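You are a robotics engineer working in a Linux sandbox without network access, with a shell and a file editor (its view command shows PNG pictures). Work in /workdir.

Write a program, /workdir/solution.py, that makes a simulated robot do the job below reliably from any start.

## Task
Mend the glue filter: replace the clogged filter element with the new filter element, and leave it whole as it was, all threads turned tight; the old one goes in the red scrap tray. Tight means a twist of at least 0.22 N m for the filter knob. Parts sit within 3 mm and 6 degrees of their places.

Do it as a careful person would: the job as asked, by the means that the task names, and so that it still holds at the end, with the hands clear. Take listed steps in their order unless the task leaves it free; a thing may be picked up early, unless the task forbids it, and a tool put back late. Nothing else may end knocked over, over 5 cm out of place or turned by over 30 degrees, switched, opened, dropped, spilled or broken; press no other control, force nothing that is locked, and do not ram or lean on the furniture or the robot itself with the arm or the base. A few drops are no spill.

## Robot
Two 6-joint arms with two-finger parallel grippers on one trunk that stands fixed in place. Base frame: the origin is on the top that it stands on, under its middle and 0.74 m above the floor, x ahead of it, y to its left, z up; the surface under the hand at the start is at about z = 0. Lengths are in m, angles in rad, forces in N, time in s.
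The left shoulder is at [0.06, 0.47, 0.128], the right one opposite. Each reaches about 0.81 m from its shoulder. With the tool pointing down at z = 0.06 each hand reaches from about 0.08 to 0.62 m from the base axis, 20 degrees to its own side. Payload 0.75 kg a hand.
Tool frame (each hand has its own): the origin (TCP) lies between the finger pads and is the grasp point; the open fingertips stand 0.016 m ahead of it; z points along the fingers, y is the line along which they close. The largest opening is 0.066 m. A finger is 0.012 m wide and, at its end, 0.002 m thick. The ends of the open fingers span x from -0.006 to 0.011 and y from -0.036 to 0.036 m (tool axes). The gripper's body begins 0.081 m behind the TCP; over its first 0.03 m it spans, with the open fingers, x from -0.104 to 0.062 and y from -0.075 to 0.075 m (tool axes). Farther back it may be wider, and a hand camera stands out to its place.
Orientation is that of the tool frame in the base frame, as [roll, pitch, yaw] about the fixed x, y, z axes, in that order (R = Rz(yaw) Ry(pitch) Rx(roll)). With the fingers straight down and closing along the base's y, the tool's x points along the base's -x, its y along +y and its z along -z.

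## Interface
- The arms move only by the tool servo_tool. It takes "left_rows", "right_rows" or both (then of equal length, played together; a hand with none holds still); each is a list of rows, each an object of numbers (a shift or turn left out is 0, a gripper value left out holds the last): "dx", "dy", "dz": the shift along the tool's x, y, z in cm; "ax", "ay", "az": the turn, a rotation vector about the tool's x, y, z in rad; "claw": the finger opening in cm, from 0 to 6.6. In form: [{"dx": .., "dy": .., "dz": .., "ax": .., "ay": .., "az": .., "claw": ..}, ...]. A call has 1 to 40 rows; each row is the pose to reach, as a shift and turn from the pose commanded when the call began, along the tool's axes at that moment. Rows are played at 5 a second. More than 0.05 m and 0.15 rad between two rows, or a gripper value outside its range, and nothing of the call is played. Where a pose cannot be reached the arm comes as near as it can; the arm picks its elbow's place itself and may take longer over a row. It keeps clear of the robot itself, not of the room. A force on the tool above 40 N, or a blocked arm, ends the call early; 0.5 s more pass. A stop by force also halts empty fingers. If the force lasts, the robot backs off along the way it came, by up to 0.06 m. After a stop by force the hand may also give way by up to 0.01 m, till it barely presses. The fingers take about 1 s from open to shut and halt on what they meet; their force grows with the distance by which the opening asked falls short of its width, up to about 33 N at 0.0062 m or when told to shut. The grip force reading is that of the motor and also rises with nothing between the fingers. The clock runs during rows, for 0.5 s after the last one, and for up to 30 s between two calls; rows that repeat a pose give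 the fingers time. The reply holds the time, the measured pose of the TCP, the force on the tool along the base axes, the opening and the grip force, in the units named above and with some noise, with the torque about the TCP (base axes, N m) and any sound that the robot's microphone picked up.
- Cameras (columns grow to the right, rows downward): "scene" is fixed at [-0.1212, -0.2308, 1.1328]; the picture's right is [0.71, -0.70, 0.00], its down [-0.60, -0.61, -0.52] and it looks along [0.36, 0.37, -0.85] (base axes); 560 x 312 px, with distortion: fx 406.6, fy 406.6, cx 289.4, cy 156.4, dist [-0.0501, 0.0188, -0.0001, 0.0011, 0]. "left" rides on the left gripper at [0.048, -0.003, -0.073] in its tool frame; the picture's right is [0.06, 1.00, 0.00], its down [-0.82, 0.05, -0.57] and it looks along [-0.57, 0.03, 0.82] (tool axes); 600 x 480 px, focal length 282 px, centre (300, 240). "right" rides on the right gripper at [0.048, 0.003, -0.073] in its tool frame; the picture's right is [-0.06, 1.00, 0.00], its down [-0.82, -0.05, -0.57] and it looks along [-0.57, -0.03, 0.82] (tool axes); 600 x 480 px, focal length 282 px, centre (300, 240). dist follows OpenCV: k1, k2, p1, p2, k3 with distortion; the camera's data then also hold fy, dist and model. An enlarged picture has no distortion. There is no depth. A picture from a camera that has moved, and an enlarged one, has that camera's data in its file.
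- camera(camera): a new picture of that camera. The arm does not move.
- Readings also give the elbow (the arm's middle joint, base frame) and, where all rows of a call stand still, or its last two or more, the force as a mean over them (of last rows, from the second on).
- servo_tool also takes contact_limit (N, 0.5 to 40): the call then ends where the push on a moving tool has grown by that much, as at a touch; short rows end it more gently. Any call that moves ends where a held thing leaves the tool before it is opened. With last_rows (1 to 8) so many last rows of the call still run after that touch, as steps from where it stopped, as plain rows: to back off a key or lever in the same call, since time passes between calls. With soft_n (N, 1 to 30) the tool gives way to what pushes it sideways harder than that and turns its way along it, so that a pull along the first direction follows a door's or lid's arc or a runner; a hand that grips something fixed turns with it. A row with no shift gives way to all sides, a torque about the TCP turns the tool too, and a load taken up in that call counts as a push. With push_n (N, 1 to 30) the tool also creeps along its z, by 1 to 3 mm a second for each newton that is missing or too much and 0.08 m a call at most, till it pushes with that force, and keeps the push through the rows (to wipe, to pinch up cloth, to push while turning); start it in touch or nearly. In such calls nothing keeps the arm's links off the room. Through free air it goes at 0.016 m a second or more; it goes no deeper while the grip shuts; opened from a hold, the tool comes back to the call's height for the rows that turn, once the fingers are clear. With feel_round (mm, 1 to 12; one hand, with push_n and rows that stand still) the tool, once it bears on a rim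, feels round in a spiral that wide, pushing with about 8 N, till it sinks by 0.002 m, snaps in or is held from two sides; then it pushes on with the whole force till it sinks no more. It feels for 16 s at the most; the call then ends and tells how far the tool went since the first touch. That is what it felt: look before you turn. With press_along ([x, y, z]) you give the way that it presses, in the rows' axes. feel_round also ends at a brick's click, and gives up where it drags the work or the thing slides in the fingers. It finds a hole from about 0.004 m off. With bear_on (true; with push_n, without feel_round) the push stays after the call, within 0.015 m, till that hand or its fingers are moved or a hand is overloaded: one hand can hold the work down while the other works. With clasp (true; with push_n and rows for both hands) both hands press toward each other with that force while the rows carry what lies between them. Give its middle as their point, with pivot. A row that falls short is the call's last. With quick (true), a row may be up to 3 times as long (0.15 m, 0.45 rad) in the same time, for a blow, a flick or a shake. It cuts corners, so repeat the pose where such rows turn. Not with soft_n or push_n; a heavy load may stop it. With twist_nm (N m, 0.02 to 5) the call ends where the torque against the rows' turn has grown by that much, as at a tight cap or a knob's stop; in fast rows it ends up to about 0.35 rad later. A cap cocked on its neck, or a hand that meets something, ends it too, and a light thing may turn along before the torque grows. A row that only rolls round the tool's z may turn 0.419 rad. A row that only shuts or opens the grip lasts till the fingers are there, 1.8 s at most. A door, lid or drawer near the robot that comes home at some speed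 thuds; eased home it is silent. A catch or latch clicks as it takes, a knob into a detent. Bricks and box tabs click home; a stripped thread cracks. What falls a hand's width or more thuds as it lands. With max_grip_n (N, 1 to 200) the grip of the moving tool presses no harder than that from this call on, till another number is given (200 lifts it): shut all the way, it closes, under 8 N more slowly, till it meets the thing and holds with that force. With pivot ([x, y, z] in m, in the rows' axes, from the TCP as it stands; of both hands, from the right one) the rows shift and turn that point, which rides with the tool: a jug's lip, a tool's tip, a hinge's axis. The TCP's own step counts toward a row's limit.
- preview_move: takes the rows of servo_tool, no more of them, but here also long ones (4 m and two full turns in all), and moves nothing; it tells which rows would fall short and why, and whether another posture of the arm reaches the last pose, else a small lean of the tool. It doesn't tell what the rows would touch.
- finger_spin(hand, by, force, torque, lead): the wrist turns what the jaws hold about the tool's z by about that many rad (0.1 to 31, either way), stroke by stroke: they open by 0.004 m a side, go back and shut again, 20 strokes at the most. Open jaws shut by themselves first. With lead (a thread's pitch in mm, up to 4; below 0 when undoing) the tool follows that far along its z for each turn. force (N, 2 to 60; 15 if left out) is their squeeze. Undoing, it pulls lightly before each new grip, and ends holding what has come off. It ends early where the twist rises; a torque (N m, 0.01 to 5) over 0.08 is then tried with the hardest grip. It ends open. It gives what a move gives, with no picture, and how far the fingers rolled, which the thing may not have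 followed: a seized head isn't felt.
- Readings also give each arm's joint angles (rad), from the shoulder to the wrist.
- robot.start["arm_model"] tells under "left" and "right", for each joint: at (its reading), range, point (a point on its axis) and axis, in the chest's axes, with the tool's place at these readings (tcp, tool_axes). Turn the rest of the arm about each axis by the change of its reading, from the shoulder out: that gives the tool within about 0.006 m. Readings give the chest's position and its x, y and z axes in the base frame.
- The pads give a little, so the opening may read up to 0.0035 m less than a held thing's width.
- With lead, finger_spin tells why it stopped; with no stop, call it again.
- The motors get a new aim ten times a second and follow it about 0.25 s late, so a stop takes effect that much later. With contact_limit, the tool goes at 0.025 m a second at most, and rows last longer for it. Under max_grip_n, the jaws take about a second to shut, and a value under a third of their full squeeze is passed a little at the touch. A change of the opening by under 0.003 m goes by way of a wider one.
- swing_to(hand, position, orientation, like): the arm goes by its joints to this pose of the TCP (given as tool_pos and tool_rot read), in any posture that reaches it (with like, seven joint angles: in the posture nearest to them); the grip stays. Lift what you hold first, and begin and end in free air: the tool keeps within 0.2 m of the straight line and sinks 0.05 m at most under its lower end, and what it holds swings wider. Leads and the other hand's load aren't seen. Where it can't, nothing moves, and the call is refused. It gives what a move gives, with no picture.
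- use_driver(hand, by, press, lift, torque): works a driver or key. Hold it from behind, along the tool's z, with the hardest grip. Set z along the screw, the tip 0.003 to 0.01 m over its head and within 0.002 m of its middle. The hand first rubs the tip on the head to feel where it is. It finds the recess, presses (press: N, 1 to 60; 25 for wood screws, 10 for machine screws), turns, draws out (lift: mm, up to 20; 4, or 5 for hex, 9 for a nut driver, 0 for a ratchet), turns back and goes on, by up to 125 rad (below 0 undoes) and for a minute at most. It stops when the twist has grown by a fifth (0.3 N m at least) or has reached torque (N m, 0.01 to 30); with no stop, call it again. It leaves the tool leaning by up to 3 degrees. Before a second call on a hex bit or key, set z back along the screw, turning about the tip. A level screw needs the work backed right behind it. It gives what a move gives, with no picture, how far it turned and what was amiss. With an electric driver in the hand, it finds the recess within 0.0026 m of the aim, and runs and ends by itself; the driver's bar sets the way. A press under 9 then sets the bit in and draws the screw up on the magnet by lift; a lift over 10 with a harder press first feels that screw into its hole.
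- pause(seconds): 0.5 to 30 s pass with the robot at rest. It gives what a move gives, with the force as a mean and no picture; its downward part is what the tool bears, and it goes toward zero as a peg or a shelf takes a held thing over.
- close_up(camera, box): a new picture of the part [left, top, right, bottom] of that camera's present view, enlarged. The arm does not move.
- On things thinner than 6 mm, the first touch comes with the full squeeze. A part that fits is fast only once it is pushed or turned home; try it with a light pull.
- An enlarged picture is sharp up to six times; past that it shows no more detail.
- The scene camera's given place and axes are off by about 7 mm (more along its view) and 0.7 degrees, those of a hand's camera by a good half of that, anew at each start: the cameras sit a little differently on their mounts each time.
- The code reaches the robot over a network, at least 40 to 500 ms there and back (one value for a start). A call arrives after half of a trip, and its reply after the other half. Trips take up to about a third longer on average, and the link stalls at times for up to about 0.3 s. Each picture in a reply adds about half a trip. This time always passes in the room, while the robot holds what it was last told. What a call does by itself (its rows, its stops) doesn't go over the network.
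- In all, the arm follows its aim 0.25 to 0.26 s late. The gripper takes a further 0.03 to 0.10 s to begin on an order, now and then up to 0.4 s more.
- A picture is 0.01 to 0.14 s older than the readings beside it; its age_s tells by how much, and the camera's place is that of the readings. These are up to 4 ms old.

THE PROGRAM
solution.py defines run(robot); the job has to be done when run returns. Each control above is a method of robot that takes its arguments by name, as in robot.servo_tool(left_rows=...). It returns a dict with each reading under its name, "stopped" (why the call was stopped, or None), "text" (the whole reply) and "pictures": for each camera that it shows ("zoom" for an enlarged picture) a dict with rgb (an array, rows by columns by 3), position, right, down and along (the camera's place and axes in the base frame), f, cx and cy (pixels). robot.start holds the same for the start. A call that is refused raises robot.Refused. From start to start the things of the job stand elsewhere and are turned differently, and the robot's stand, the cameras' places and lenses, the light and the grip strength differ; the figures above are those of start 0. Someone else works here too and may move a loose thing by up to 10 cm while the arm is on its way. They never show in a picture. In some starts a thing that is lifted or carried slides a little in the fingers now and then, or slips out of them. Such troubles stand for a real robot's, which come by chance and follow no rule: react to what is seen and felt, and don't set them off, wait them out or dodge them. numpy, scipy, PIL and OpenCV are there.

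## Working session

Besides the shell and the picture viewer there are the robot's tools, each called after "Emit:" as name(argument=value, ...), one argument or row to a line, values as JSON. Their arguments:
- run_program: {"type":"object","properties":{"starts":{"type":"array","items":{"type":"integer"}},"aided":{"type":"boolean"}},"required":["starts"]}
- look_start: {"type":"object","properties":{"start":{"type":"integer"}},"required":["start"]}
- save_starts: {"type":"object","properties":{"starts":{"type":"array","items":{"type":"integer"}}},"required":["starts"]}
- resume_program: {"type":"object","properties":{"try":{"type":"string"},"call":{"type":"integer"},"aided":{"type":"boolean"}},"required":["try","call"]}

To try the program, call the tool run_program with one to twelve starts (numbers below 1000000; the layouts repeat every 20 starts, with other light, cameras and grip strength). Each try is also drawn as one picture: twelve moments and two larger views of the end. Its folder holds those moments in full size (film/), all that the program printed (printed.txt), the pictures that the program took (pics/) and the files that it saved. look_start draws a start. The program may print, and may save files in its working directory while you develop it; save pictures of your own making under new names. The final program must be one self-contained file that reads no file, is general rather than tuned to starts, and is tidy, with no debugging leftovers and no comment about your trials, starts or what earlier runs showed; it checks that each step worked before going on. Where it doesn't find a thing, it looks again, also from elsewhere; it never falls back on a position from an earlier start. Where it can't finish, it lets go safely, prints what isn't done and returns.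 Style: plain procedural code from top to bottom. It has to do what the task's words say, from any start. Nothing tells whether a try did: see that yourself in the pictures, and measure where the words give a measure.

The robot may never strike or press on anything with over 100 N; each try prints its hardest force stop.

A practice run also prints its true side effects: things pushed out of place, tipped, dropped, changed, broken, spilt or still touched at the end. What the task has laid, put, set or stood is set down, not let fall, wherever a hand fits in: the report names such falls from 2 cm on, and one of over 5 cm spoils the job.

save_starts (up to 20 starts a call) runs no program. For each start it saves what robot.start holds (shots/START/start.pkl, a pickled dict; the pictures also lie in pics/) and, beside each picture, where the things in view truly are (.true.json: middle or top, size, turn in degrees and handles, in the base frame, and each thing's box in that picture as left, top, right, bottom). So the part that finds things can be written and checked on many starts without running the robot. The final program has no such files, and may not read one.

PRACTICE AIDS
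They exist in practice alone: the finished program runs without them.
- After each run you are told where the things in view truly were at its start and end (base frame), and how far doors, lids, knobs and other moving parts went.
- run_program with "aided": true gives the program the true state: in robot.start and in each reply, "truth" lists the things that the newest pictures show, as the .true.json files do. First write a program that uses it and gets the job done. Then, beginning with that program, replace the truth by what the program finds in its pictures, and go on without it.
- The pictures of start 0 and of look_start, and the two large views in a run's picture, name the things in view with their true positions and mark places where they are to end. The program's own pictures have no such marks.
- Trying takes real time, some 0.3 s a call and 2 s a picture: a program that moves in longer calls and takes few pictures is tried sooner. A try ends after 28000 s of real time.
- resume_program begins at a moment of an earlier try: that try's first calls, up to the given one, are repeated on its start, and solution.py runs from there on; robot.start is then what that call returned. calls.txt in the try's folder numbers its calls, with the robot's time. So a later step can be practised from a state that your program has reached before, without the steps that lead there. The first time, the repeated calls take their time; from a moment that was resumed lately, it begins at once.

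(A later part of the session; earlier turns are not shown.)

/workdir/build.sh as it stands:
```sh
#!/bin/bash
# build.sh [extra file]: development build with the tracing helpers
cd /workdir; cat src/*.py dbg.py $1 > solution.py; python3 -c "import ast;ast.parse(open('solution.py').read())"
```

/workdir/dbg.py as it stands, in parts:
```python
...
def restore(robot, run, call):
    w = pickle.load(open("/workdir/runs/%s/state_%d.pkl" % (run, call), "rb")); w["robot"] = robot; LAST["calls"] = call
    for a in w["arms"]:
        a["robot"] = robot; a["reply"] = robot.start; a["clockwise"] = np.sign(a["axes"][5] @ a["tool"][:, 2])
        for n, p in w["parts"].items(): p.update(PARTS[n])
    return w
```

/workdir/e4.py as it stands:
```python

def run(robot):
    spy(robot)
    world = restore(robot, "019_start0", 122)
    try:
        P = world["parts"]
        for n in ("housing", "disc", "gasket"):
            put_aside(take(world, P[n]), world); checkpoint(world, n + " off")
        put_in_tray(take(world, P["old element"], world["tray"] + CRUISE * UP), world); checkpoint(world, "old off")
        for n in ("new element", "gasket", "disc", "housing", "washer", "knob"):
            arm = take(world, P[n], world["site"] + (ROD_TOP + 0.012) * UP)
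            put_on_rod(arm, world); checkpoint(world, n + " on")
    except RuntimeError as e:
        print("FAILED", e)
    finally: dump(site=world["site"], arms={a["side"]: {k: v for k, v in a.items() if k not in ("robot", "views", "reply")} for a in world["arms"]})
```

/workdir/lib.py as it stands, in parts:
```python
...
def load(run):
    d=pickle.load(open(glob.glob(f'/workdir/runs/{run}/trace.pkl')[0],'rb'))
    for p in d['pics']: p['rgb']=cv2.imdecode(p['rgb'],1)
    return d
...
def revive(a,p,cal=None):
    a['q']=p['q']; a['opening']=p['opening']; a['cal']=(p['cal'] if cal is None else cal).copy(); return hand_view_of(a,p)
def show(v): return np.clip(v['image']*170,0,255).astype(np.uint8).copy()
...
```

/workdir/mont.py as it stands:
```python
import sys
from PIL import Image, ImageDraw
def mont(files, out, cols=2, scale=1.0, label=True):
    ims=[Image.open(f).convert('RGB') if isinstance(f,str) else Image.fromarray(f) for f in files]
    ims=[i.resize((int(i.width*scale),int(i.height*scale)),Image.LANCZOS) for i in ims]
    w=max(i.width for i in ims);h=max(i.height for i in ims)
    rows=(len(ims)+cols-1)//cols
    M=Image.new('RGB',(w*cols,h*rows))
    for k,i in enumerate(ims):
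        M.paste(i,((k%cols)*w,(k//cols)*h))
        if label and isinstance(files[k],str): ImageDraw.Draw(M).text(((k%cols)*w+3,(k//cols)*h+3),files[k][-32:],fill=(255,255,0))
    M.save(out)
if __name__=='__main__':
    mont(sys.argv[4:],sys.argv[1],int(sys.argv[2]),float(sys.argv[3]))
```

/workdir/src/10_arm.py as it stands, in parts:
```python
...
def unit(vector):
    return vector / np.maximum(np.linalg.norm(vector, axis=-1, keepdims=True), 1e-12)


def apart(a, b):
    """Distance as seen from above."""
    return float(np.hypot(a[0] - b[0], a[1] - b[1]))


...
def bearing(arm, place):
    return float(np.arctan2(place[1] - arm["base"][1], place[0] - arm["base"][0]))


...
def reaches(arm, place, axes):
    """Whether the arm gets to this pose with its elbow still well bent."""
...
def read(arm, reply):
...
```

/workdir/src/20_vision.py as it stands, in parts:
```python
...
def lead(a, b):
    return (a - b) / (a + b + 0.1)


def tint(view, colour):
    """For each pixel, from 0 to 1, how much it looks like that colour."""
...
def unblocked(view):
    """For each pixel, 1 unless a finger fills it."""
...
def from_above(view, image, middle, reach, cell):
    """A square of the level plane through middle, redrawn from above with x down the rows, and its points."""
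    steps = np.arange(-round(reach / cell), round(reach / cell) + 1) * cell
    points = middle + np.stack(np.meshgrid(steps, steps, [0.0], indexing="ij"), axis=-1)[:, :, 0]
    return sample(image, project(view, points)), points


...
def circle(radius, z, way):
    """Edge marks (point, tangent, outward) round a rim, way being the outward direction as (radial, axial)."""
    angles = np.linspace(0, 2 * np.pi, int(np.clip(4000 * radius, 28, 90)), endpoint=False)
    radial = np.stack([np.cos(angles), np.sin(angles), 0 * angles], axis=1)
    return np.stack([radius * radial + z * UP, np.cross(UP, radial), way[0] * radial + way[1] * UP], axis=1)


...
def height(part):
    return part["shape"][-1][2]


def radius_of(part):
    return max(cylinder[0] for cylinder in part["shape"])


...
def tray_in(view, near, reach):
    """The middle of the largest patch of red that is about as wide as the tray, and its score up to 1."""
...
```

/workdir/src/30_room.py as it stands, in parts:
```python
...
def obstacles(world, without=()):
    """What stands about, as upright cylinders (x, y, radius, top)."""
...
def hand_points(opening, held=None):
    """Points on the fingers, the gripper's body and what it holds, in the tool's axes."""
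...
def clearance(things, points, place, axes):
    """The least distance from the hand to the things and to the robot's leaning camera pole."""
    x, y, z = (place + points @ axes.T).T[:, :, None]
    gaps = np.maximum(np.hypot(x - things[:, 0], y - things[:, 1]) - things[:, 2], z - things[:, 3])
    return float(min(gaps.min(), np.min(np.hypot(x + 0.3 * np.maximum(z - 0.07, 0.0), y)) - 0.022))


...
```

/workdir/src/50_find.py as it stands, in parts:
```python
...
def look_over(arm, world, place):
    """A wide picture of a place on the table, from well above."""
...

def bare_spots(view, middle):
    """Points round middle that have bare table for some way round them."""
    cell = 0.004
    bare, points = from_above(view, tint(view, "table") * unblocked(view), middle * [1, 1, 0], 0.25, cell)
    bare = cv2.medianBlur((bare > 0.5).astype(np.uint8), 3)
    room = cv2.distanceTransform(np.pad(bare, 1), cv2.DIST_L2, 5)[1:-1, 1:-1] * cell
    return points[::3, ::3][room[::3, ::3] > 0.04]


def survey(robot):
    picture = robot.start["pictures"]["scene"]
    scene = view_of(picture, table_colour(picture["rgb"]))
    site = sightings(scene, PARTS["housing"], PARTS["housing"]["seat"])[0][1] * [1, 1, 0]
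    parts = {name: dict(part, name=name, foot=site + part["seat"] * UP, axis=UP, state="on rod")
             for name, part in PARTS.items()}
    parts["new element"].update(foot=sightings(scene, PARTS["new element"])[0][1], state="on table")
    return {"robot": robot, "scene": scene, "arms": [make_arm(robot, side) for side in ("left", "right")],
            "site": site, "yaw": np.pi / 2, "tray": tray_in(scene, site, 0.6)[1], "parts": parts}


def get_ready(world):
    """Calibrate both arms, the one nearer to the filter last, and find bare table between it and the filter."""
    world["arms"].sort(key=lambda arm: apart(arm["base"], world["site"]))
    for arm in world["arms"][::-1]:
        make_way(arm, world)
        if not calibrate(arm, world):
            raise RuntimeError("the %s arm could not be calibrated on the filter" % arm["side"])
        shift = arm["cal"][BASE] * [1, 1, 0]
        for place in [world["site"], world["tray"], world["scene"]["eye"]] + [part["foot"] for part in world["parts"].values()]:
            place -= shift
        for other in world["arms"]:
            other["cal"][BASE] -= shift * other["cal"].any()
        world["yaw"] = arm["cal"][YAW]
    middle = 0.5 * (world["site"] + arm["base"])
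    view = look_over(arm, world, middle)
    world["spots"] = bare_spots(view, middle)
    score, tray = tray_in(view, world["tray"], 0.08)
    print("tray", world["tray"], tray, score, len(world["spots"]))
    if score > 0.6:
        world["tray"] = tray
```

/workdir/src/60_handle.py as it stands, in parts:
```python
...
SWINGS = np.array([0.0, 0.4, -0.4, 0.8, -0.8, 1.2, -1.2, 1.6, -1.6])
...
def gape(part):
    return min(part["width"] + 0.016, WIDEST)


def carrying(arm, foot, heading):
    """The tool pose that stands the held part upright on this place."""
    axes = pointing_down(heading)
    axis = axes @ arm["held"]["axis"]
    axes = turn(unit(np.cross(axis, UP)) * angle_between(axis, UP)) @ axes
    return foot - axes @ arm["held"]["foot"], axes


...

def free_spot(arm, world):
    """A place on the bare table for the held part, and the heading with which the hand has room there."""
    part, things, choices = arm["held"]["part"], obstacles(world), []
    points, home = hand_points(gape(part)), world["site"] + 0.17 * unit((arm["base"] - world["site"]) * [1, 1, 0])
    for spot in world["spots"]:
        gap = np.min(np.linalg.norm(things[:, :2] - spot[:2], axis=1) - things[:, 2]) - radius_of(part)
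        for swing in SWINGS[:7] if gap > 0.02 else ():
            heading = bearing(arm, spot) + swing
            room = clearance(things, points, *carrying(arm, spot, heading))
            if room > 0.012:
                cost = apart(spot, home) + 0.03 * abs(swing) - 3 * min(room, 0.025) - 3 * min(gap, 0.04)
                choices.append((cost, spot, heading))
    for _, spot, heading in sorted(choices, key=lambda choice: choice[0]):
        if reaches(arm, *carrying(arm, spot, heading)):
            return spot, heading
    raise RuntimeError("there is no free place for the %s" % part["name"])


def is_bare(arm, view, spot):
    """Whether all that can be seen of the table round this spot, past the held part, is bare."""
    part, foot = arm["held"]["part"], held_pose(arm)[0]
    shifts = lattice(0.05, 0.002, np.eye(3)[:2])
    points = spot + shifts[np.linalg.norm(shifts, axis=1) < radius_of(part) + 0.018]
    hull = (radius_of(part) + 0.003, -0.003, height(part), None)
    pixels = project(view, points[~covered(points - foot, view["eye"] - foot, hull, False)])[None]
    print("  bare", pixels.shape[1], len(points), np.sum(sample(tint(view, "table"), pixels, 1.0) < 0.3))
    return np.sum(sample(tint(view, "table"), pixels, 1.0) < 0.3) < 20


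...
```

Emit:
resume_program(
  try="019_start0",
  call=122,
  aided=true,
)

```text
start 0: the program ran to its end; ended at 347 s after 33 calls; force stops 0; side effects: ft gasket is still touched; picture: runs/020_start0/film.png
truly, at the start (base frame, m): new filter element middle [0.262, 0.026, 0.03], turned -3.0 degrees; filter housing middle [0.148, 0.02, 0.087], turned -90.0 degrees; filter knob middle [0.148, 0.02, 0.155], turned -90.0 degrees; red scrap tray top [0.248, 0.3, 0.004], turned -90.0 degrees; red scrap tray middle [0.248, 0.3, 0.018], turned -90.0 degrees
truly, at the end (base frame, m): new filter element middle [0.262, 0.026, 0.03], turned -3.0 degrees; element gasket middle [0.147, 0.02, 0.172], turned -90.0 degrees; end disc middle [0.182, 0.167, 0.007], turned -102.0 degrees; filter housing middle [0.027, 0.189, 0.052], turned -107.0 degrees; fibre washer middle [0.073, 0.25, 0.003], turned -99.0 degrees; filter knob middle [0.111, 0.189, 0.012], turned -179.0 degrees; clogged filter element middle [0.148, 0.02, 0.073], turned -90.0 degrees; leaflet middle [0.435, -0.025, 0.133], turned -90.0 degrees; red scrap tray middle [0.248, 0.3, 0.018], turned -90.0 degrees
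d; the commanded pose now lies on the row's line, as far along as the tool got []
   set down left t 300.4 miss [0.4 0.1 0.6] deg [ 0.4 -0.   0.1] F [-0.4, -0.3, -2.7]
  see #136 housing on table foot [ 19.6 188.1   0.3] moved [-0.4 -0.2  0.3] tilt [ 0.1 -0. ] share 0.59 TRUE [0.027, 0.189, 0.052] foot [0.0, 0.104] tilt 0
== housing off: call 136
  see #138 disc on rod foot [139.2  17.1 109.6] moved [ 0.1 -0.4 -1.4] tilt [ 0.2 -0.6] share 0.70 TRUE [0.148, 0.02, 0.118] foot [0.111, 0.125] tilt 0
   hover left t 308.5 miss [ 0.6  0.1 58.4] deg [ 0.  -0.  -0.1] F [-0.2, 1.3, -1.2]
   down left t 313.4 miss [ 0.  -0.2  0.2] deg [ 0.1 -0.  -0.1] F [0.3, -2.0, 0.4]
   settled left t 313.4 miss [ 0.  -0.2  0.2] deg [ 0.1 -0.  -0.1] F [0.3, -2.0, 0.4]
grip left t 315.0 p [139.4  14.7 133. ] tilt [0.03 0.12] w 18.6 g 22.4 F [1.1, -2.1, 0.7] M [0.08, 0.03, 0.0] 
  see #141 disc held foot [138.5  17.4 110.7] moved [-0.6 -0.1 -0.3] tilt [ 0.3 -3.4] share 0.82 TRUE [0.148, 0.02, 0.118] foot [0.111, 0.125] tilt 0
  hold [ 2.8 -0.5 22.3] [-3.3 -0.2]
lifted left t 318.3 p [139.   14.4 188.5] tilt [-0.03 -0.07] w 18.6 g 22.7 F [0.2, 0.1, -0.3] M [-0.05, -0.01, 0.02] 
  see #144 disc held foot [173.9 133.  119. ] moved [ 0.1 -0.7 -1.4] tilt [0.8 2.1] share 0.74 TRUE [0.181, 0.137, 0.128] foot [0.119, 0.136] tilt 3
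  hold [ 2.2 -0.3 23.8] [-1.2  0.4]
  bare 1005 1005 0
   set down left t 327.9 miss [-0.5 -0.1 -0.7] deg [0.  0.2 0.1] F [-0.5, 1.3, -1.4]
  see #149 disc on table foot [175.  163.8  -1.4] moved [ 0.1  0.2 -1.4] tilt [ 0.1 -0.4] share 0.98 TRUE [0.182, 0.167, 0.007] foot [0.0, 0.014] tilt 0
== disc off: call 149
  see #151 gasket on rod foot [138.9  17.4 101.9] moved [-0.2 -0.1 -1.1] tilt [0.  0.2] share 0.84 TRUE [0.148, 0.02, 0.107] foot [0.103, 0.111] tilt 0
   hover left t 336.4 miss [ 0.  -0.8 68.8] deg [-0.1  0.  -0.1] F [0.7, -0.3, -1.4]
   down left t 341.5 miss [ 0.4  0.2 -0.1] deg [ 0.1 -0.1 -0.1] F [0.5, -1.4, 0.6]
   settled left t 341.5 miss [ 0.4  0.2 -0.1] deg [ 0.1 -0.1 -0.1] F [0.5, -1.4, 0.6]
grip left t 343.2 p [139.6  15.  122.6] tilt [0.1  0.12] w 32.7 g 16.0 F [0.9, -3.8, 0.8] M [0.11, 0.07, 0.02] 
  see #154 gasket held foot [138.8  16.8 101.2] moved [-0.3 -0.7 -1.8] tilt [1.6 1.3] share 0.85 TRUE [0.148, 0.02, 0.107] foot [0.103, 0.111] tilt 0
  hold [ 2.  -0.6 21.4] [1.2 1.9]
lifted left t 346.5 p [139.2  14.9 187.3] tilt [ 0.14 -0.03] w 32.4 g 16.3 F [-1.4, 2.8, -1.8] M [-0.14, -0.06, 0.02] 
FAILED there is no free place for the gasket
```

```bash
cd /workdir && head -16 runs/020_start0/printed.txt | cut -c1-330; python3 - <<'EOF'
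from lib import *
w=pickle.load(open('runs/020_start0/state_149.pkl','rb'))
im=np.full((700,700,3),255,np.uint8)
px=lambda p:(int(350-(p[1]-0.2)*1000),int(500-p[0]*1000))
for s in w['spots']: cv2.circle(im,px(s),3,(0,160,0),-1)
for t in obstacles(w): cv2.circle(im,px(t),int(t[2]*1000),(200,0,0),1)
d=load('016_start0'); 
from PIL import Image
Image.fromarray(im).save('v/a.png')
EOF
```

```text
  see #124 housing on rod foot [138.8  17.6  35.2] moved [-0.2  0.   0.2] tilt [ 0.1 -0.1] share 0.62 TRUE [0.148, 0.02, 0.087] foot [0.035, 0.139] tilt 0
   hover left t 277.8 miss [-0.7  0.1 71.6] deg [0. 0. 0.] F [0.5, -1.2, 0.3]
   down left t 283.1 miss [ 1.   0.3 -1. ] deg [ 0.2 -0.1 -0.3] F [0.1, 3.4, -2.3]
   settled left t 283.1 miss [ 1.   0.3 -1. ] deg [ 0.2 -0.1 -0.3] F [0.1, 3.4, -2.3]
grip left t 284.7 p [140.1  14.7 119.3] tilt [0.09 0.23] w 52.7 g 32.5 F [0.7, 1.3, 0.2] M [-0.08, 0.0, 0.01] 
  see #127 housing held foot [139.4  17.3  35.3] moved [ 0.4 -0.2  0.3] tilt [ 0. -0.] share 0.75 TRUE [0.149, 0.02, 0.087] foot [0.035, 0.139] tilt 0
  hold [ 2.4 -0.5 84.1] [0.2 0.1]
lifted left t 289.9 p [140.2  14.6 246.9] tilt [-0.06  0.74] w 52.7 g 32.9 F [-0.9, 5.0, -4.3] M [-0.18, 0.0, -0.01] 
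  see #130 housing held foot [ 15.6 158.2 119.2] moved [-0.3  0.2  0. ] tilt [-0.1 -0. ] share 0.79 TRUE [0.023, 0.159, 0.171] foot [0.119, 0.223] tilt 0
  hold [ 2.5 -0.7 84.1] [0.3 0.1]
  stock knob 0.82 [104. 187.  -0.] 0.3
  bare 1183 1581 0
   ! left 299.6 stopped in row 6 (left hand): the force on the tool changed by as much as was asked; the commanded pose now lies on the row's line, as far along as the tool got []
   set down left t 300.4 miss [0.4 0.1 0.6] deg [ 0.4 -0.   0.1] F [-0.4, -0.3, -2.7]
  see #136 housing on table foot [ 19.6 188.1   0.3] moved [-0.4 -0.2  0.3] tilt [ 0.1 -0. ] share 0.59 TRUE [0.027, 0.189, 0.052] foot [0.0, 0.104] tilt 0
== housing off: call 136
```

View /workdir/v/a.png

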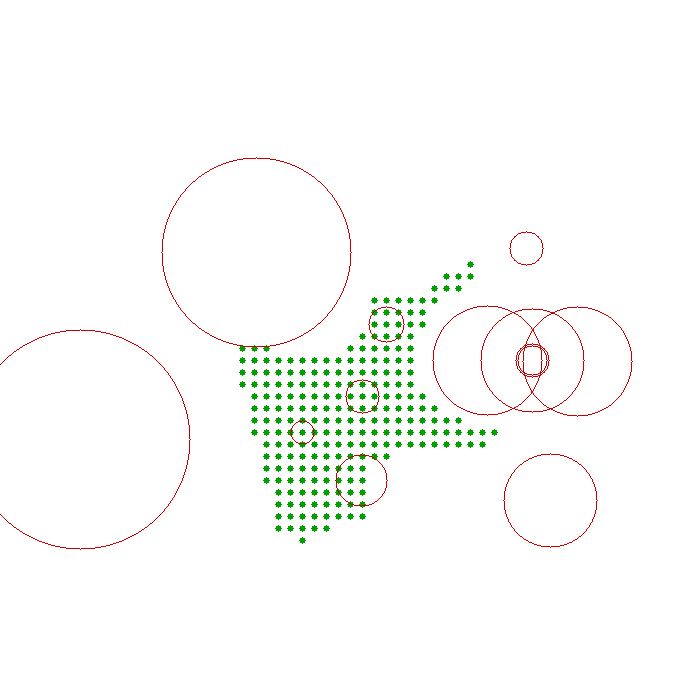

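```bash
cd /workdir && python3 - <<'EOF'
s=open('src/50_find.py').read()
a=s.index('def bare_spots('); b=s.index('def survey(')
s=s[:a]+'''def bare_spots(views, middle):
    """Points round middle that have bare table for some way round them."""
    cell, bare = 0.004, 0
    for view in views:
        seen, points = from_above(view, tint(view, "table") * unblocked(view), middle * [1, 1, 0], 0.25, cell)
        bare |= cv2.erode(cv2.medianBlur((seen > 0.5).astype(np.uint8), 3), np.ones((5, 5), np.uint8))
    room = cv2.distanceTransform(np.pad(bare, 1), cv2.DIST_L2, 5)[1:-1, 1:-1] * cell
    return points[::3, ::3][room[::3, ::3] > 0.035]


'''+s[b:]
a=s.index('    middle = 0.5 * (world["site"] + arm["base"])')
s=s[:a]+'''    map_table(arm, world)


def map_table(arm, world):
    views = [look_over(arm, world, world["site"] + share * (arm["base"] - world["site"])) for share in (0.25, 0.6)]
    world["spots"] = bare_spots(views, 0.5 * (world["site"] + arm["base"]))
    score, tray = tray_in(views[-1], world["tray"], 0.08)
    print("tray", world["tray"], tray, score, len(world["spots"]))
    if score > 0.6:
        world["tray"] = tray
'''
open('src/50_find.py','w').write(s)
s=open('src/60_handle.py').read()
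a=s.index('def free_spot('); b=s.index('def is_bare(')
s=s[:a]+'''def free_spot(arm, world):
    """A place on the bare table for the held part, and the heading with which the hand has room there.
    Low parts go close together; a tall one, which would be in the hand's way, goes apart from them."""
    part, things, choices = arm["held"]["part"], obstacles(world), []
    points, home = hand_points(gape(part)), world["site"] + 0.18 * unit((arm["base"] - world["site"]) * [1, 1, 0])
    for spot in world["spots"]:
        gap = np.min(np.linalg.norm(things[:, :2] - spot[:2], axis=1) - things[:, 2]) - radius_of(part)
        away = abs(apart(spot, home) - (0.15 if height(part) > 0.08 else 0.0))
        for swing in SWINGS if gap > 0.015 else ():
            heading = bearing(arm, spot) + swing
            room = clearance(things, points, *carrying(arm, spot, heading))
            if room > 0.01:
                choices.append((away + 0.02 * abs(swing) - 3 * min(room, 0.018) - 3 * min(gap, 0.025), spot, heading))
    for _, spot, heading in sorted(choices, key=lambda choice: choice[0]):
        if apart(spot, arm["base"]) < 0.48 and reaches(arm, *carrying(arm, spot, heading)):
            return spot, heading
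    raise RuntimeError("there is no free place for the %s" % part["name"])


'''+s[b:]
open('src/60_handle.py','w').write(s)
s=open('e4.py').read()
s=s.replace('''restore(robot, "019_start0", 122)''','''restore(robot, "020_start0", 149)''').replace('for n in ("housing", "disc", "gasket"):','map_table(world["arms"][0], world)\n        for n in ("gasket",):')
open('e4.py','w').write(s)
EOF
./build.sh e4.py
```

```text
(no output)
```

Emit:
resume_program(
  try="020_start0",
  call=149,
  aided=true,
)

```text
start 0: the program ran to its end; ended at 404 s after 30 calls; force stops 0; side effects: none; picture: runs/021_start0/film.png
truly, at the start (base frame, m): new filter element middle [0.262, 0.026, 0.03], turned -3.0 degrees; filter housing middle [0.148, 0.02, 0.087], turned -90.0 degrees; filter knob middle [0.148, 0.02, 0.155], turned -90.0 degrees; red scrap tray top [0.248, 0.3, 0.004], turned -90.0 degrees; red scrap tray middle [0.248, 0.3, 0.018], turned -90.0 degrees
truly, at the end (base frame, m): new filter element middle [0.262, 0.026, 0.03], turned -3.0 degrees; element gasket middle [0.133, 0.249, 0.004], turned 8.0 degrees; end disc middle [0.182, 0.166, 0.007], turned -102.0 degrees; filter housing middle [0.027, 0.187, 0.052], turned -109.0 degrees; fibre washer middle [0.073, 0.25, 0.003], turned -99.0 degrees; filter knob middle [0.111, 0.189, 0.012], turned -179.0 degrees; clogged filter element middle [0.251, 0.299, 0.034], turned -54.0 degrees; red scrap tray top [0.248, 0.3, 0.004], turned -90.0 degrees; red scrap tray middle [0.248, 0.3, 0.018], turned -90.0 degrees; leaflet middle [0.435, -0.025, 0.133], turned -90.0 degrees
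iss [ 0.1 -0.2 -0.3] deg [ 0.2 -0.  -0.1] F [0.6, -1.9, -0.3]
   settled left t 349.1 miss [ 0.1 -0.2 -0.3] deg [ 0.2 -0.  -0.1] F [0.6, -1.9, -0.3]
grip left t 351.0 p [139.4  14.7 122.3] tilt [0.03 0.23] w 32.7 g 12.7 F [1.1, -1.5, -0.9] M [0.09, 0.06, 0.0] 
  see #158 gasket held foot [139.   16.9 101.3] moved [-0.  -0.7 -1.7] tilt [0.6 1.2] share 0.83 TRUE [0.148, 0.02, 0.107] foot [0.103, 0.111] tilt 0
  hold [ 2.2 -0.1 21. ] [1.3 0.9]
lifted left t 354.5 p [139.1  14.9 185.7] tilt [0.09 0.26] w 32.7 g 12.8 F [0.5, -1.7, -0.2] M [0.0, 0.04, 0.0] 
  see #161 gasket held foot [155.9 257.5 120.1] moved [ 0.4  0.2 -0.6] tilt [0.8 1. ] share 0.91 TRUE [0.161, 0.26, 0.127] foot [0.122, 0.131] tilt 1
  hold [ 1.8 -0.  21.6] [0.3 1.4]
  stock disc 0.99 [175. 163.  -0.] 0.5
  bare 973 973 0
   set down left t 366.3 miss [ 0.3 -0.8 -0.1] deg [ 0.  -0.2 -0.2] F [0.7, -1.6, -0.1]
  see #166 gasket on table foot [127.3 246.8  -1.4] moved [-0.7 -0.1 -1.4] tilt [0.3 0.3] share 0.91 TRUE [0.133, 0.249, 0.004] foot [0.0, 0.008] tilt 0
== gasket off: call 166
  see #168 old element on rod foot [138.8  16.9  41.6] moved [-0.3 -0.6 -1.4] tilt [-0.1  0.2] share 0.73 TRUE [0.148, 0.02, 0.073] foot [0.043, 0.103] tilt 0
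   hover left t 376.1 miss [-0.5 -0.2 90.1] deg [-0.1  0.   0. ] F [1.0, -2.8, 1.5]
   down left t 382.3 miss [-0.   0.6  0.1] deg [ 0.1  0.  -0.1] F [0.1, -0.3, 0.6]
   settled left t 382.3 miss [-0.   0.6  0.1] deg [ 0.1  0.  -0.1] F [0.1, -0.3, 0.6]
grip left t 383.9 p [139.4  15.3 100.9] tilt [0.08 0.12] w 31.5 g 15.8 F [-0.2, -3.1, 0.9] M [0.14, 0.05, 0.01] 
  see #171 old element held foot [138.8  16.9  41.2] moved [-0.3 -0.6 -1.8] tilt [-0.3 -0.1] share 0.83 TRUE [0.148, 0.02, 0.073] foot [0.043, 0.103] tilt 0
  hold [ 1.6 -0.4 59.8] [ 0.1 -0.2]
lifted left t 388.9 p [139.5  15.1 224.3] tilt [0.11 0.26] w 31.5 g 16.5 F [0.7, -3.3, 1.4] M [0.14, 0.04, 0.0] 
  see #174 old element held foot [270.  271.4 119.6] moved [ 1.9 -0.8 -0.4] tilt [-1.2  0.9] share 0.97 TRUE [0.274, 0.277, 0.152] foot [0.122, 0.182] tilt 0
  hold [-0.4  0.3 60.2] [ 1.6 -0.5]
  stock disc 0.97 [175. 163.  -0.] 0.2
  tray 0.8118250370025635 [0.247  0.2935 0.004 ] [0.247  0.2935 0.004 ]
   set down left t 400.0 miss [ 0.3 -0.4 -0.4] deg [ 0.1 -0.  -0.1] F [1.0, -2.0, 0.2]
  see #179 old element in tray foot [252.7 297.    2.8] moved [ 5.3  3.7 -1.2] tilt [0.  0.9] share 0.21 TRUE [0.251, 0.299, 0.034] foot [0.004, 0.064] tilt 0
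FAILED the old element does not stand where it was put
```

```bash
cd /workdir && python3 - <<'EOF'
from lib import *
d=load('021_start0'); a=d['arms']['left']; ims=[]
for p in d['pics'][-4:]:
    v=revive(a,p); r,g,b=cv2.split(cv2.GaussianBlur(v['image'],(0,0),0.6))
    ims+=[show(v),cv2.applyColorMap((np.clip(lead(r,g),0,0.6)/0.6*255).astype(np.uint8),cv2.COLORMAP_JET)[...,::-1].copy()]
    if p is d['pics'][-1]: print(np.round(lead(r,g)[::40,::40],2))
mont(ims,'v/a.png',4,0.7)
EOF
```

```text
Traceback (most recent call last):
  File "<stdin>", line 4, in <module>
  File "/workdir/lib.py", line 23, in revive
    a['q']=p['q']; a['opening']=p['opening']; a['cal']=(p['cal'] if cal is None else cal).copy(); return hand_view_of(a,p)
                                                                                                         ~~~~~~~~~~~~^^^^^
  File "<string>", line 348, in hand_view_of
  File "<string>", line 1251, in keep
KeyError: 'reply'
```

View /workdir/v/a.png

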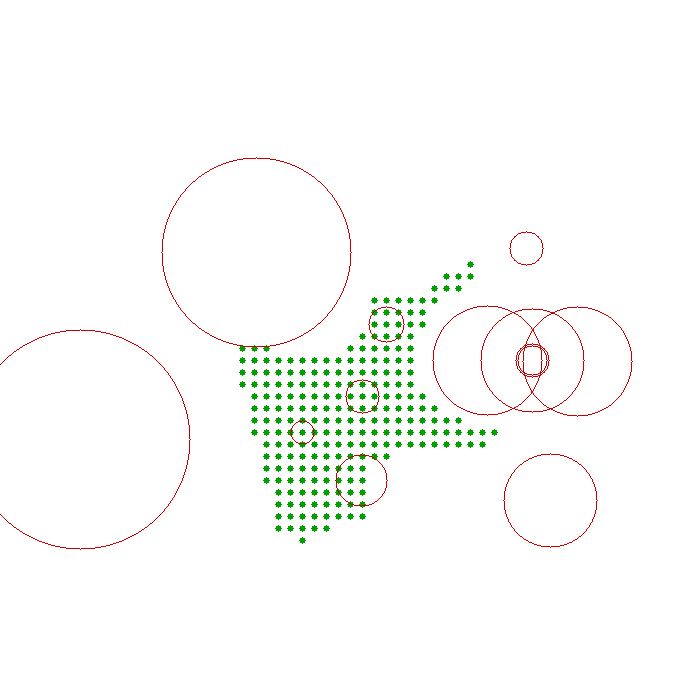

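```bash
cd /workdir && sed -i "s/    a\['q'\]=p\['q'\]; a\['opening'\]/    a['reply']={}; a['q']=p['q']; a['opening']/" lib.py && python3 - <<'EOF'
from lib import *
d=load('021_start0'); a=d['arms']['left']; ims=[]
for p in d['pics'][-4:]:
    v=revive(a,p); r,g,b=cv2.split(cv2.GaussianBlur(v['image'],(0,0),0.6))
    ims+=[show(v),cv2.applyColorMap((np.clip(lead(r,g),0,0.6)/0.6*255).astype(np.uint8),cv2.COLORMAP_JET)[...,::-1].copy()]
    if p is d['pics'][-1]: print(np.round(lead(r,g)[::40,::40],2))
mont(ims,'v/a.png',4,0.7)
EOF
```

```text
[[0.44 0.43 0.45 0.45 0.45 0.46 0.47 0.47 0.48 0.48 0.48 0.47 0.47 0.47 0.47]
 [0.44 0.45 0.44 0.45 0.45 0.41 0.29 0.31 0.29 0.07 0.49 0.47 0.48 0.47 0.46]
 [0.45 0.45 0.44 0.45 0.45 0.37 0.27 0.25 0.24 0.32 0.49 0.48 0.48 0.46 0.45]
 [0.44 0.45 0.45 0.45 0.44 0.27 0.16 0.04 0.12 0.24 0.36 0.48 0.47 0.47 0.46]
 [0.44 0.44 0.45 0.46 0.27 0.04 0.04 0.04 0.04 0.04 0.14 0.45 0.46 0.47 0.45]
 [0.45 0.44 0.45 0.45 0.04 0.04 0.04 0.12 0.06 0.04 0.04 0.46 0.46 0.47 0.46]
 [0.44 0.45 0.44 0.05 0.04 0.05 0.54 0.55 0.58 0.09 0.04 0.04 0.47 0.47 0.47]
 [0.46 0.45 0.45 0.04 0.04 0.19 0.3  0.39 0.36 0.19 0.04 0.04 0.46 0.46 0.48]
 [0.46 0.46 0.45 0.08 0.03 0.04 0.2  0.21 0.19 0.11 0.04 0.03 0.47 0.49 0.49]
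 [0.19 0.47 0.45 0.45 0.04 0.03 0.03 0.08 0.07 0.03 0.03 0.48 0.49 0.47 0.58]
 [0.12 0.5  0.46 0.46 0.45 0.04 0.04 0.04 0.04 0.04 0.45 0.46 0.53 0.6  0.59]
 [0.6  0.48 0.51 0.48 0.46 0.46 0.47 0.27 0.49 0.49 0.46 0.6  0.62 0.58 0.09]]
```

```bash
cd /workdir; ls; cat build.sh; cat src/00*.py src/05_parts.py src/10_arm.py
```

```text
an_fr.py
an_tr.py
build.sh
cal0.pkl
cal0.py
cal1.py
calsets.pkl
dbg.py
dv.py
e1.py
e2.py
e3.py
e4.py
e5.py
edge0.py
exp_common.py
fing0.py
kin0.py
last.sh
lib.py
lib0.py
mont.py
old_arm.py
pics
plot.py
runs
shots
solution.py
src
start0
t_cal.py
t_fit.py
t_model.py
t_model2.py
t_model3.py
t_play.py
t_reach.py
t_scene.py
t_tint.py
th_left.pkl
th_right.pkl
v
#!/bin/bash
# build.sh [extra file]: development build with the tracing helpers
cd /workdir; cat src/*.py dbg.py $1 > solution.py; python3 -c "import ast;ast.parse(open('solution.py').read())"
import itertools

import cv2
import numpy as np
from scipy.optimize import least_squares
from scipy.spatial.transform import Rotation


# ---------------------------------------------------------------- what the things are like

# shape: cylinders (radius, from, to, colour) above the part's foot; hole: radius of the hole in its top;
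# seat: height of its foot in the whole filter; pinch: height of the fingertips above its foot; squeeze in N.
PARTS = {
    "knob": {"shape": [(0.0100, 0.0, 0.009, None), (0.0174, 0.009, 0.023, "dark")], "hole": 0.00425,
             "gates": [0.157], "rest": 0.151, "seat": 0.143, "pinch": 0.012, "width": 0.035, "squeeze": 25},
    "washer": {"shape": [(0.0120, 0.0, 0.005, "red")], "hole": 0.0048,
               "gates": [0.157], "seat": 0.139, "pinch": 0.0008, "width": 0.024, "squeeze": 20},
    "housing": {"shape": [(0.0268, 0.0, 0.0945, "blue"), (0.0080, 0.0945, 0.104, "blue")], "hole": 0.005,
                "gates": [0.157, 0.064, 0.043], "seat": 0.035, "pinch": 0.069, "width": 0.054, "squeeze": 30},
    "disc": {"shape": [(0.0180, 0.0, 0.003, "dark"), (0.0100, 0.003, 0.014, "dark")], "hole": 0.0048,
             "gates": [0.157], "seat": 0.111, "pinch": 0.006, "width": 0.020, "squeeze": 25},
    "gasket": {"shape": [(0.0170, 0.0, 0.008, "green")], "hole": 0.005,
               "gates": [0.157], "seat": 0.103, "pinch": 0.0038, "width": 0.034, "squeeze": 15},
    "old element": {"shape": [(0.0170, 0.0, 0.060, "brown")], "hole": 0.0093,
                    "gates": [0.157, 0.049], "seat": 0.043, "pinch": 0.042, "width": 0.033, "squeeze": 18},
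    "new element": {"shape": [(0.0170, 0.0, 0.004, "blue"), (0.0162, 0.004, 0.056, None),
                              (0.0170, 0.056, 0.060, "blue")], "hole": 0.0093,
                    "gates": [0.157, 0.049], "seat": 0.043, "pinch": 0.042, "width": 0.033, "squeeze": 18},
}
ROD_TOP, ROD_RADIUS, PITCH = 0.157, 0.004, 0.00125
SCREWS = np.array([(x, y, 0.0065) for x in (-0.065, 0.065) for y in (-0.035, 0.035)])
TRAY_FLOOR, TRAY_RIM = 0.004, 0.035
FINGERTIP = np.array([0.0028, 0.0, 0.0158])
WIDEST = 0.066

# ---------------------------------------------------------------- arm model

JOINTS = [0, 1, 3, 4, 5, 6]
UP = np.array([0.0, 0.0, 1.0])
# Calibration: offsets of five joints, sag of three, shift and turn of the camera, shift and tilt of the base,
# sideways slack of the fingers, and the yaw of the filter's plate.
OFFSETS, SAG, SHIFT, TURN = slice(0, 5), slice(5, 8), slice(8, 11), slice(11, 14)
BASE, TILT, SLACK, YAW = slice(14, 17), slice(17, 19), slice(19, 21), 21
CAL_SPREAD = np.array([0.02] * 2 + [0.04] * 3 + [0.02] * 3 + [0.005] * 3 + [0.008] * 3 + [0.03, 0.03, 0.0015] +
                      [0.008] * 2 + [0.0006] * 2 + [1.0])
JOINT_SCATTER = np.array([0.001, 0.002, 0.002, 0.002, 0.0025, 0.002])
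RUN_UP = np.array([0.003, 0.007, 0.010, 0.012, 0.013, 0.012])


def turn(vector):
    return cv2.Rodrigues(np.asarray(vector, float))[0]


def turn_of(matrix):
    return Rotation.from_matrix(matrix).as_rotvec()


def squared(matrix):
    u, _, vt = np.linalg.svd(np.array(matrix, float))
    return u @ vt


def unit(vector):
    return vector / np.maximum(np.linalg.norm(vector, axis=-1, keepdims=True), 1e-12)


def apart(a, b):
    """Distance as seen from above."""
    return float(np.hypot(a[0] - b[0], a[1] - b[1]))


def angle_between(a, b):
    return float(np.arccos(np.clip(a @ b, -1.0, 1.0)))


def pointing_down(heading, lean=0.0):
    """Tool axes for fingers down and a camera that looks toward heading; lean tips the fingers that way."""
    return turn(UP * heading) @ np.diag([-1.0, 1.0, -1.0]) @ turn([0.0, -lean, 0.0])


def bearing(arm, place):
    return float(np.arctan2(place[1] - arm["base"][1], place[0] - arm["base"][0]))


def level(heading):
    return np.array([np.cos(heading), np.sin(heading), 0.0])


def forward(arm, q):
    """Tool place, tool axes and Jacobian at joint angles q."""
    rot, shift, axes, points = np.eye(3), np.zeros(3), [], []
    for axis, point, angle in zip(arm["axes"], arm["points"], q - arm["zero"]):
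        axes.append(rot @ axis)
        points.append(rot @ point + shift)
        rot = rot @ turn(axis * angle)
        shift = points[-1] - rot @ point
    place = rot @ arm["tcp"] + shift
    jac = np.vstack([np.cross(axes, place - np.array(points)).T, np.array(axes).T])
    return place, rot @ arm["tool"], jac


def true_forward(arm, q):
    """Where the tool really is when the joints read q."""
    cal, lever = arm["cal"], -forward(arm, q)[2][2]
    q = q + np.r_[0.0, cal[OFFSETS]]
    q[[1, 2, 4]] += cal[SAG] * (lever[[1, 2, 4]] - [0.45, 0.3, 0.0])
    place, axes, jac = forward(arm, q)
    tilt = turn(np.r_[cal[TILT], 0.0])
    return arm["base"] + cal[BASE] + tilt @ (place + axes[:, :2] @ cal[SLACK] - arm["base"]), tilt @ axes, jac


def inverse(arm, place, axes, q, model=true_forward):
    """Joint angles near q for a tool pose, and how far they miss it."""
    for _ in range(30):
        p, r, jac = model(arm, q)
        miss = np.r_[place - p, turn_of(axes @ r.T)]
        if np.linalg.norm(miss) < 2e-5:
            break
        step = np.linalg.solve(jac.T @ jac + 1e-5 * np.eye(6), jac.T @ miss)
        q = np.clip(q + step * min(1.0, 0.4 / max(np.abs(step).max(), 1e-9)), *arm["range"].T)
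    return q, float(np.linalg.norm(miss))


def reaches(arm, place, axes):
    """Whether the arm gets to this pose with its elbow still well bent."""
    guess = np.array([bearing(arm, place) * arm["axes"][0, 2], 0.2, 1.3, 0.0, 1.5, 0.0])
    _, unrolled, jac = forward(arm, guess)
    guess[5] = turn_of(axes @ unrolled.T) @ jac[3:, 5]
    q, miss = inverse(arm, place, axes, guess)
    return miss < 1e-3 and q[2] > 0.4


def tool_pose(arm):
    return true_forward(arm, arm["q"])[:2]


def picture_axes(picture):
    return squared(np.array([picture["right"], picture["down"], picture["along"]]).T)


def make_arm(robot, side):
    start = robot.start
    model, chest = start["arm_model"][side], np.array(start["chest position"])
    arm = {"robot": robot, "side": side, "zero": np.array(model["at"])[JOINTS],
           "points": np.array(model["point"])[JOINTS] + chest, "axes": unit(np.array(model["axis"])[JOINTS]),
           "range": np.array(model["range"])[JOINTS] + [0.05, -0.05], "tcp": np.array(model["tcp"]) + chest,
           "tool": squared(np.array(model["tool_axes"]).T), "cal": np.zeros(len(CAL_SPREAD)), "held": None,
           "friction": np.zeros((6, 2)), "doubt": np.tile(np.diag([0.003, 0.0015]) ** 2, (6, 1, 1))}
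    arm["base"], arm["clockwise"] = arm["points"][1], np.sign(arm["axes"][5] @ arm["tool"][:, 2])
    read(arm, start)
    place, axes, _ = forward(arm, arm["q"])
    picture = start["pictures"][side]
    arm["mount"] = axes.T @ (picture["position"] - place), axes.T @ picture_axes(picture)
    arm["white"], arm["lens"] = table_colour(picture["rgb"]), lens_of(picture)
    arm["resting"] = False
    fix_aim(arm)
    return arm


def read(arm, reply):
    side = arm["side"]
    axes = Rotation.from_euler("xyz", reply[side + "_tool_rot"]).as_matrix()
    angles = np.array(reply[side + "_joint angles"])[JOINTS]
    arm["q"] = inverse(arm, np.array(reply[side + "_tool_pos"]), axes, angles, forward)[0]
    arm["opening"] = reply[side + "_gripper_width"]
    arm["reply"] = reply


# ---------------------------------------------------------------- moving

def friction_band(arm, q):
    """Middle and half width of the band in which a joint's aim may lie without moving the joint."""
    lever = -forward(arm, q)[2][2]
    middle = np.array([0.0, 0.005 - 0.05 * lever[1], -0.031 * lever[2], 0.0, 0.001, 0.0])
    half = np.array([0.0030, 0.005 + 0.03 * abs(lever[1]), 0.024 * abs(lever[2]), 0.0035, 0.005, 0.0045])
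    return middle + arm["friction"][:, 0], half + arm["friction"][:, 1]


def learn_friction(arm, aim, ways):
    """A joint that has just run had its aim on the band's edge: a Kalman step on middle and width."""
    middle, half = friction_band(arm, arm["q"])
    surprise = aim - arm["q"] - middle - ways * half
    for j in np.flatnonzero(ways):
        doubt, row = arm["doubt"][j] + np.diag([0.0005, 0.0002]) ** 2, np.array([1.0, ways[j]])
        gain = doubt @ row / (row @ doubt @ row + JOINT_SCATTER[j] ** 2)
        arm["friction"][j] += gain * np.clip(surprise[j], -0.008, 0.008)
        arm["doubt"][j] = doubt - np.outer(gain, row @ doubt)


def fix_aim(arm):
    """Give the arm an aim that is known outright, where it stands; rows only ever count from the last aim."""
    arm["aim"] = arm["q"] + friction_band(arm, arm["q"])[0]
    place, axes, _ = forward(arm, arm["aim"])
    read(arm, arm["robot"].swing_to(hand=arm["side"], position=place.tolist(),
                                    orientation=Rotation.from_matrix(axes).as_euler("xyz").tolist()))


def play(arm, aims, claw=None, **options):
    """Play joint aims as rows, in calls that turn by less than half a turn; False if one was stopped."""
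    while aims:
        place, axes, _ = forward(arm, arm["aim"])
        rows = []
        for aim in aims[:40]:
            p, r, _ = forward(arm, aim)
            values = np.r_[100 * axes.T @ (p - place), turn_of(axes.T @ r)]
            rows.append(dict(zip(("dx", "dy", "dz", "ax", "ay", "az"), values.tolist())))
            if np.linalg.norm(values[3:]) > 2.7:
                break
        if claw is not None:
            rows[0]["claw"], claw = 100 * claw, None
        reply = arm["robot"].servo_tool(**{arm["side"] + "_rows": rows}, **options)
        read(arm, reply)
        arm["aim"], arm["stopped"], aims = aims[len(rows) - 1], reply["stopped"], aims[len(rows):]
        trace(arm, "play")
        if arm["stopped"]:
            fix_aim(arm)
            return False
    return True


def follow(arm, path, claw=None, free=True, **options):
    """Run the joints along a path of wanted readings. Each aim is led by its joint's friction, and eased back
    to the middle of the band at the end, so that the joint doesn't creep on."""
    path = list(path) + [path[-1]] * 3
    last, ways, run, aims = arm["q"], np.zeros(6), np.zeros(6), []
    for q in path:
        going = np.abs(q - last) > 0.0007
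        now = np.where(going, np.sign(q - last), ways)
        run = np.where(now == ways, run, 0.0) + going * np.abs(q - last)
        ways, last = now, np.where(going, q, last)
        middle, half = friction_band(arm, q)
        aims.append(q + middle + ways * half)
    aims.append(path[-1] + middle)
    if not play(arm, aims, claw, **options):
        return False
    trace(arm, "follow", ways=ways * (run > 0.004), goal=path[-1], edge=aims[-2], free=free)
    if free:
        learn_friction(arm, aims[-2], ways * (run > 0.004))
    return True


def between(start, end, step):
    """Poses along the straight way from one pose to another, the last included."""
    swing = turn_of(end[1] @ start[1].T)
    count = int(max(np.linalg.norm(end[0] - start[0]) / step, np.linalg.norm(swing) / 0.1)) + 1
    return [(start[0] + share * (end[0] - start[0]), turn(share * swing) @ start[1])
            for share in np.arange(1, count + 1) / count]


def joint_path(arm, poses):
    path = [arm["q"]]
    for place, axes in poses:
        path.append(inverse(arm, place, axes, path[-1])[0])
    return path[1:]


def move(arm, place, axes=None, step=0.02, **options):
    start = tool_pose(arm)
    return follow(arm, joint_path(arm, between(start, (place, start[1] if axes is None else axes), step)), **options)


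def settle(arm, place, axes, near=0.0005, rise=0.001, tries=8):
    """Bring the tool to a pose with as few joints as will do; they stick and slip, so it can take a few goes."""
    weight = np.array([1 / near, 1 / near, 1 / rise, 50.0, 50.0, 50.0])
    for left in range(tries, -1, -1):
        p, r, jac = true_forward(arm, arm["q"])
        miss = weight * np.r_[place - p, turn_of(axes @ r.T)]
        if max(np.hypot(*miss[:2]), abs(miss[2]), np.linalg.norm(miss[3:])) < 1.0:
            return True
        if not left:
            return False
        choices = []
        for chosen in map(np.array, itertools.product((False, True), repeat=6)):
            if chosen.any():
                a, step = weight[:, None] * jac[:, chosen], np.zeros(6)
                step[chosen] = np.linalg.lstsq(a, miss, rcond=None)[0]
                cost = np.sum((a @ step[chosen] - miss) ** 2) + 0.4 * np.sum((a * JOINT_SCATTER[chosen]) ** 2)
                choices.append((cost, step))
        step = min(choices, key=lambda choice: choice[0])[1]
        goal = arm["q"] + step
        run_up = np.sign(step) * np.maximum(np.abs(step), RUN_UP)
        follow(arm, [goal - share * run_up for share in (1.0, 1.0, 0.5, 0.0)])


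def jaws(arm, opening, force=None):
    play(arm, [arm["aim"]], opening, **({} if force is None else {"max_grip_n": force}))
```

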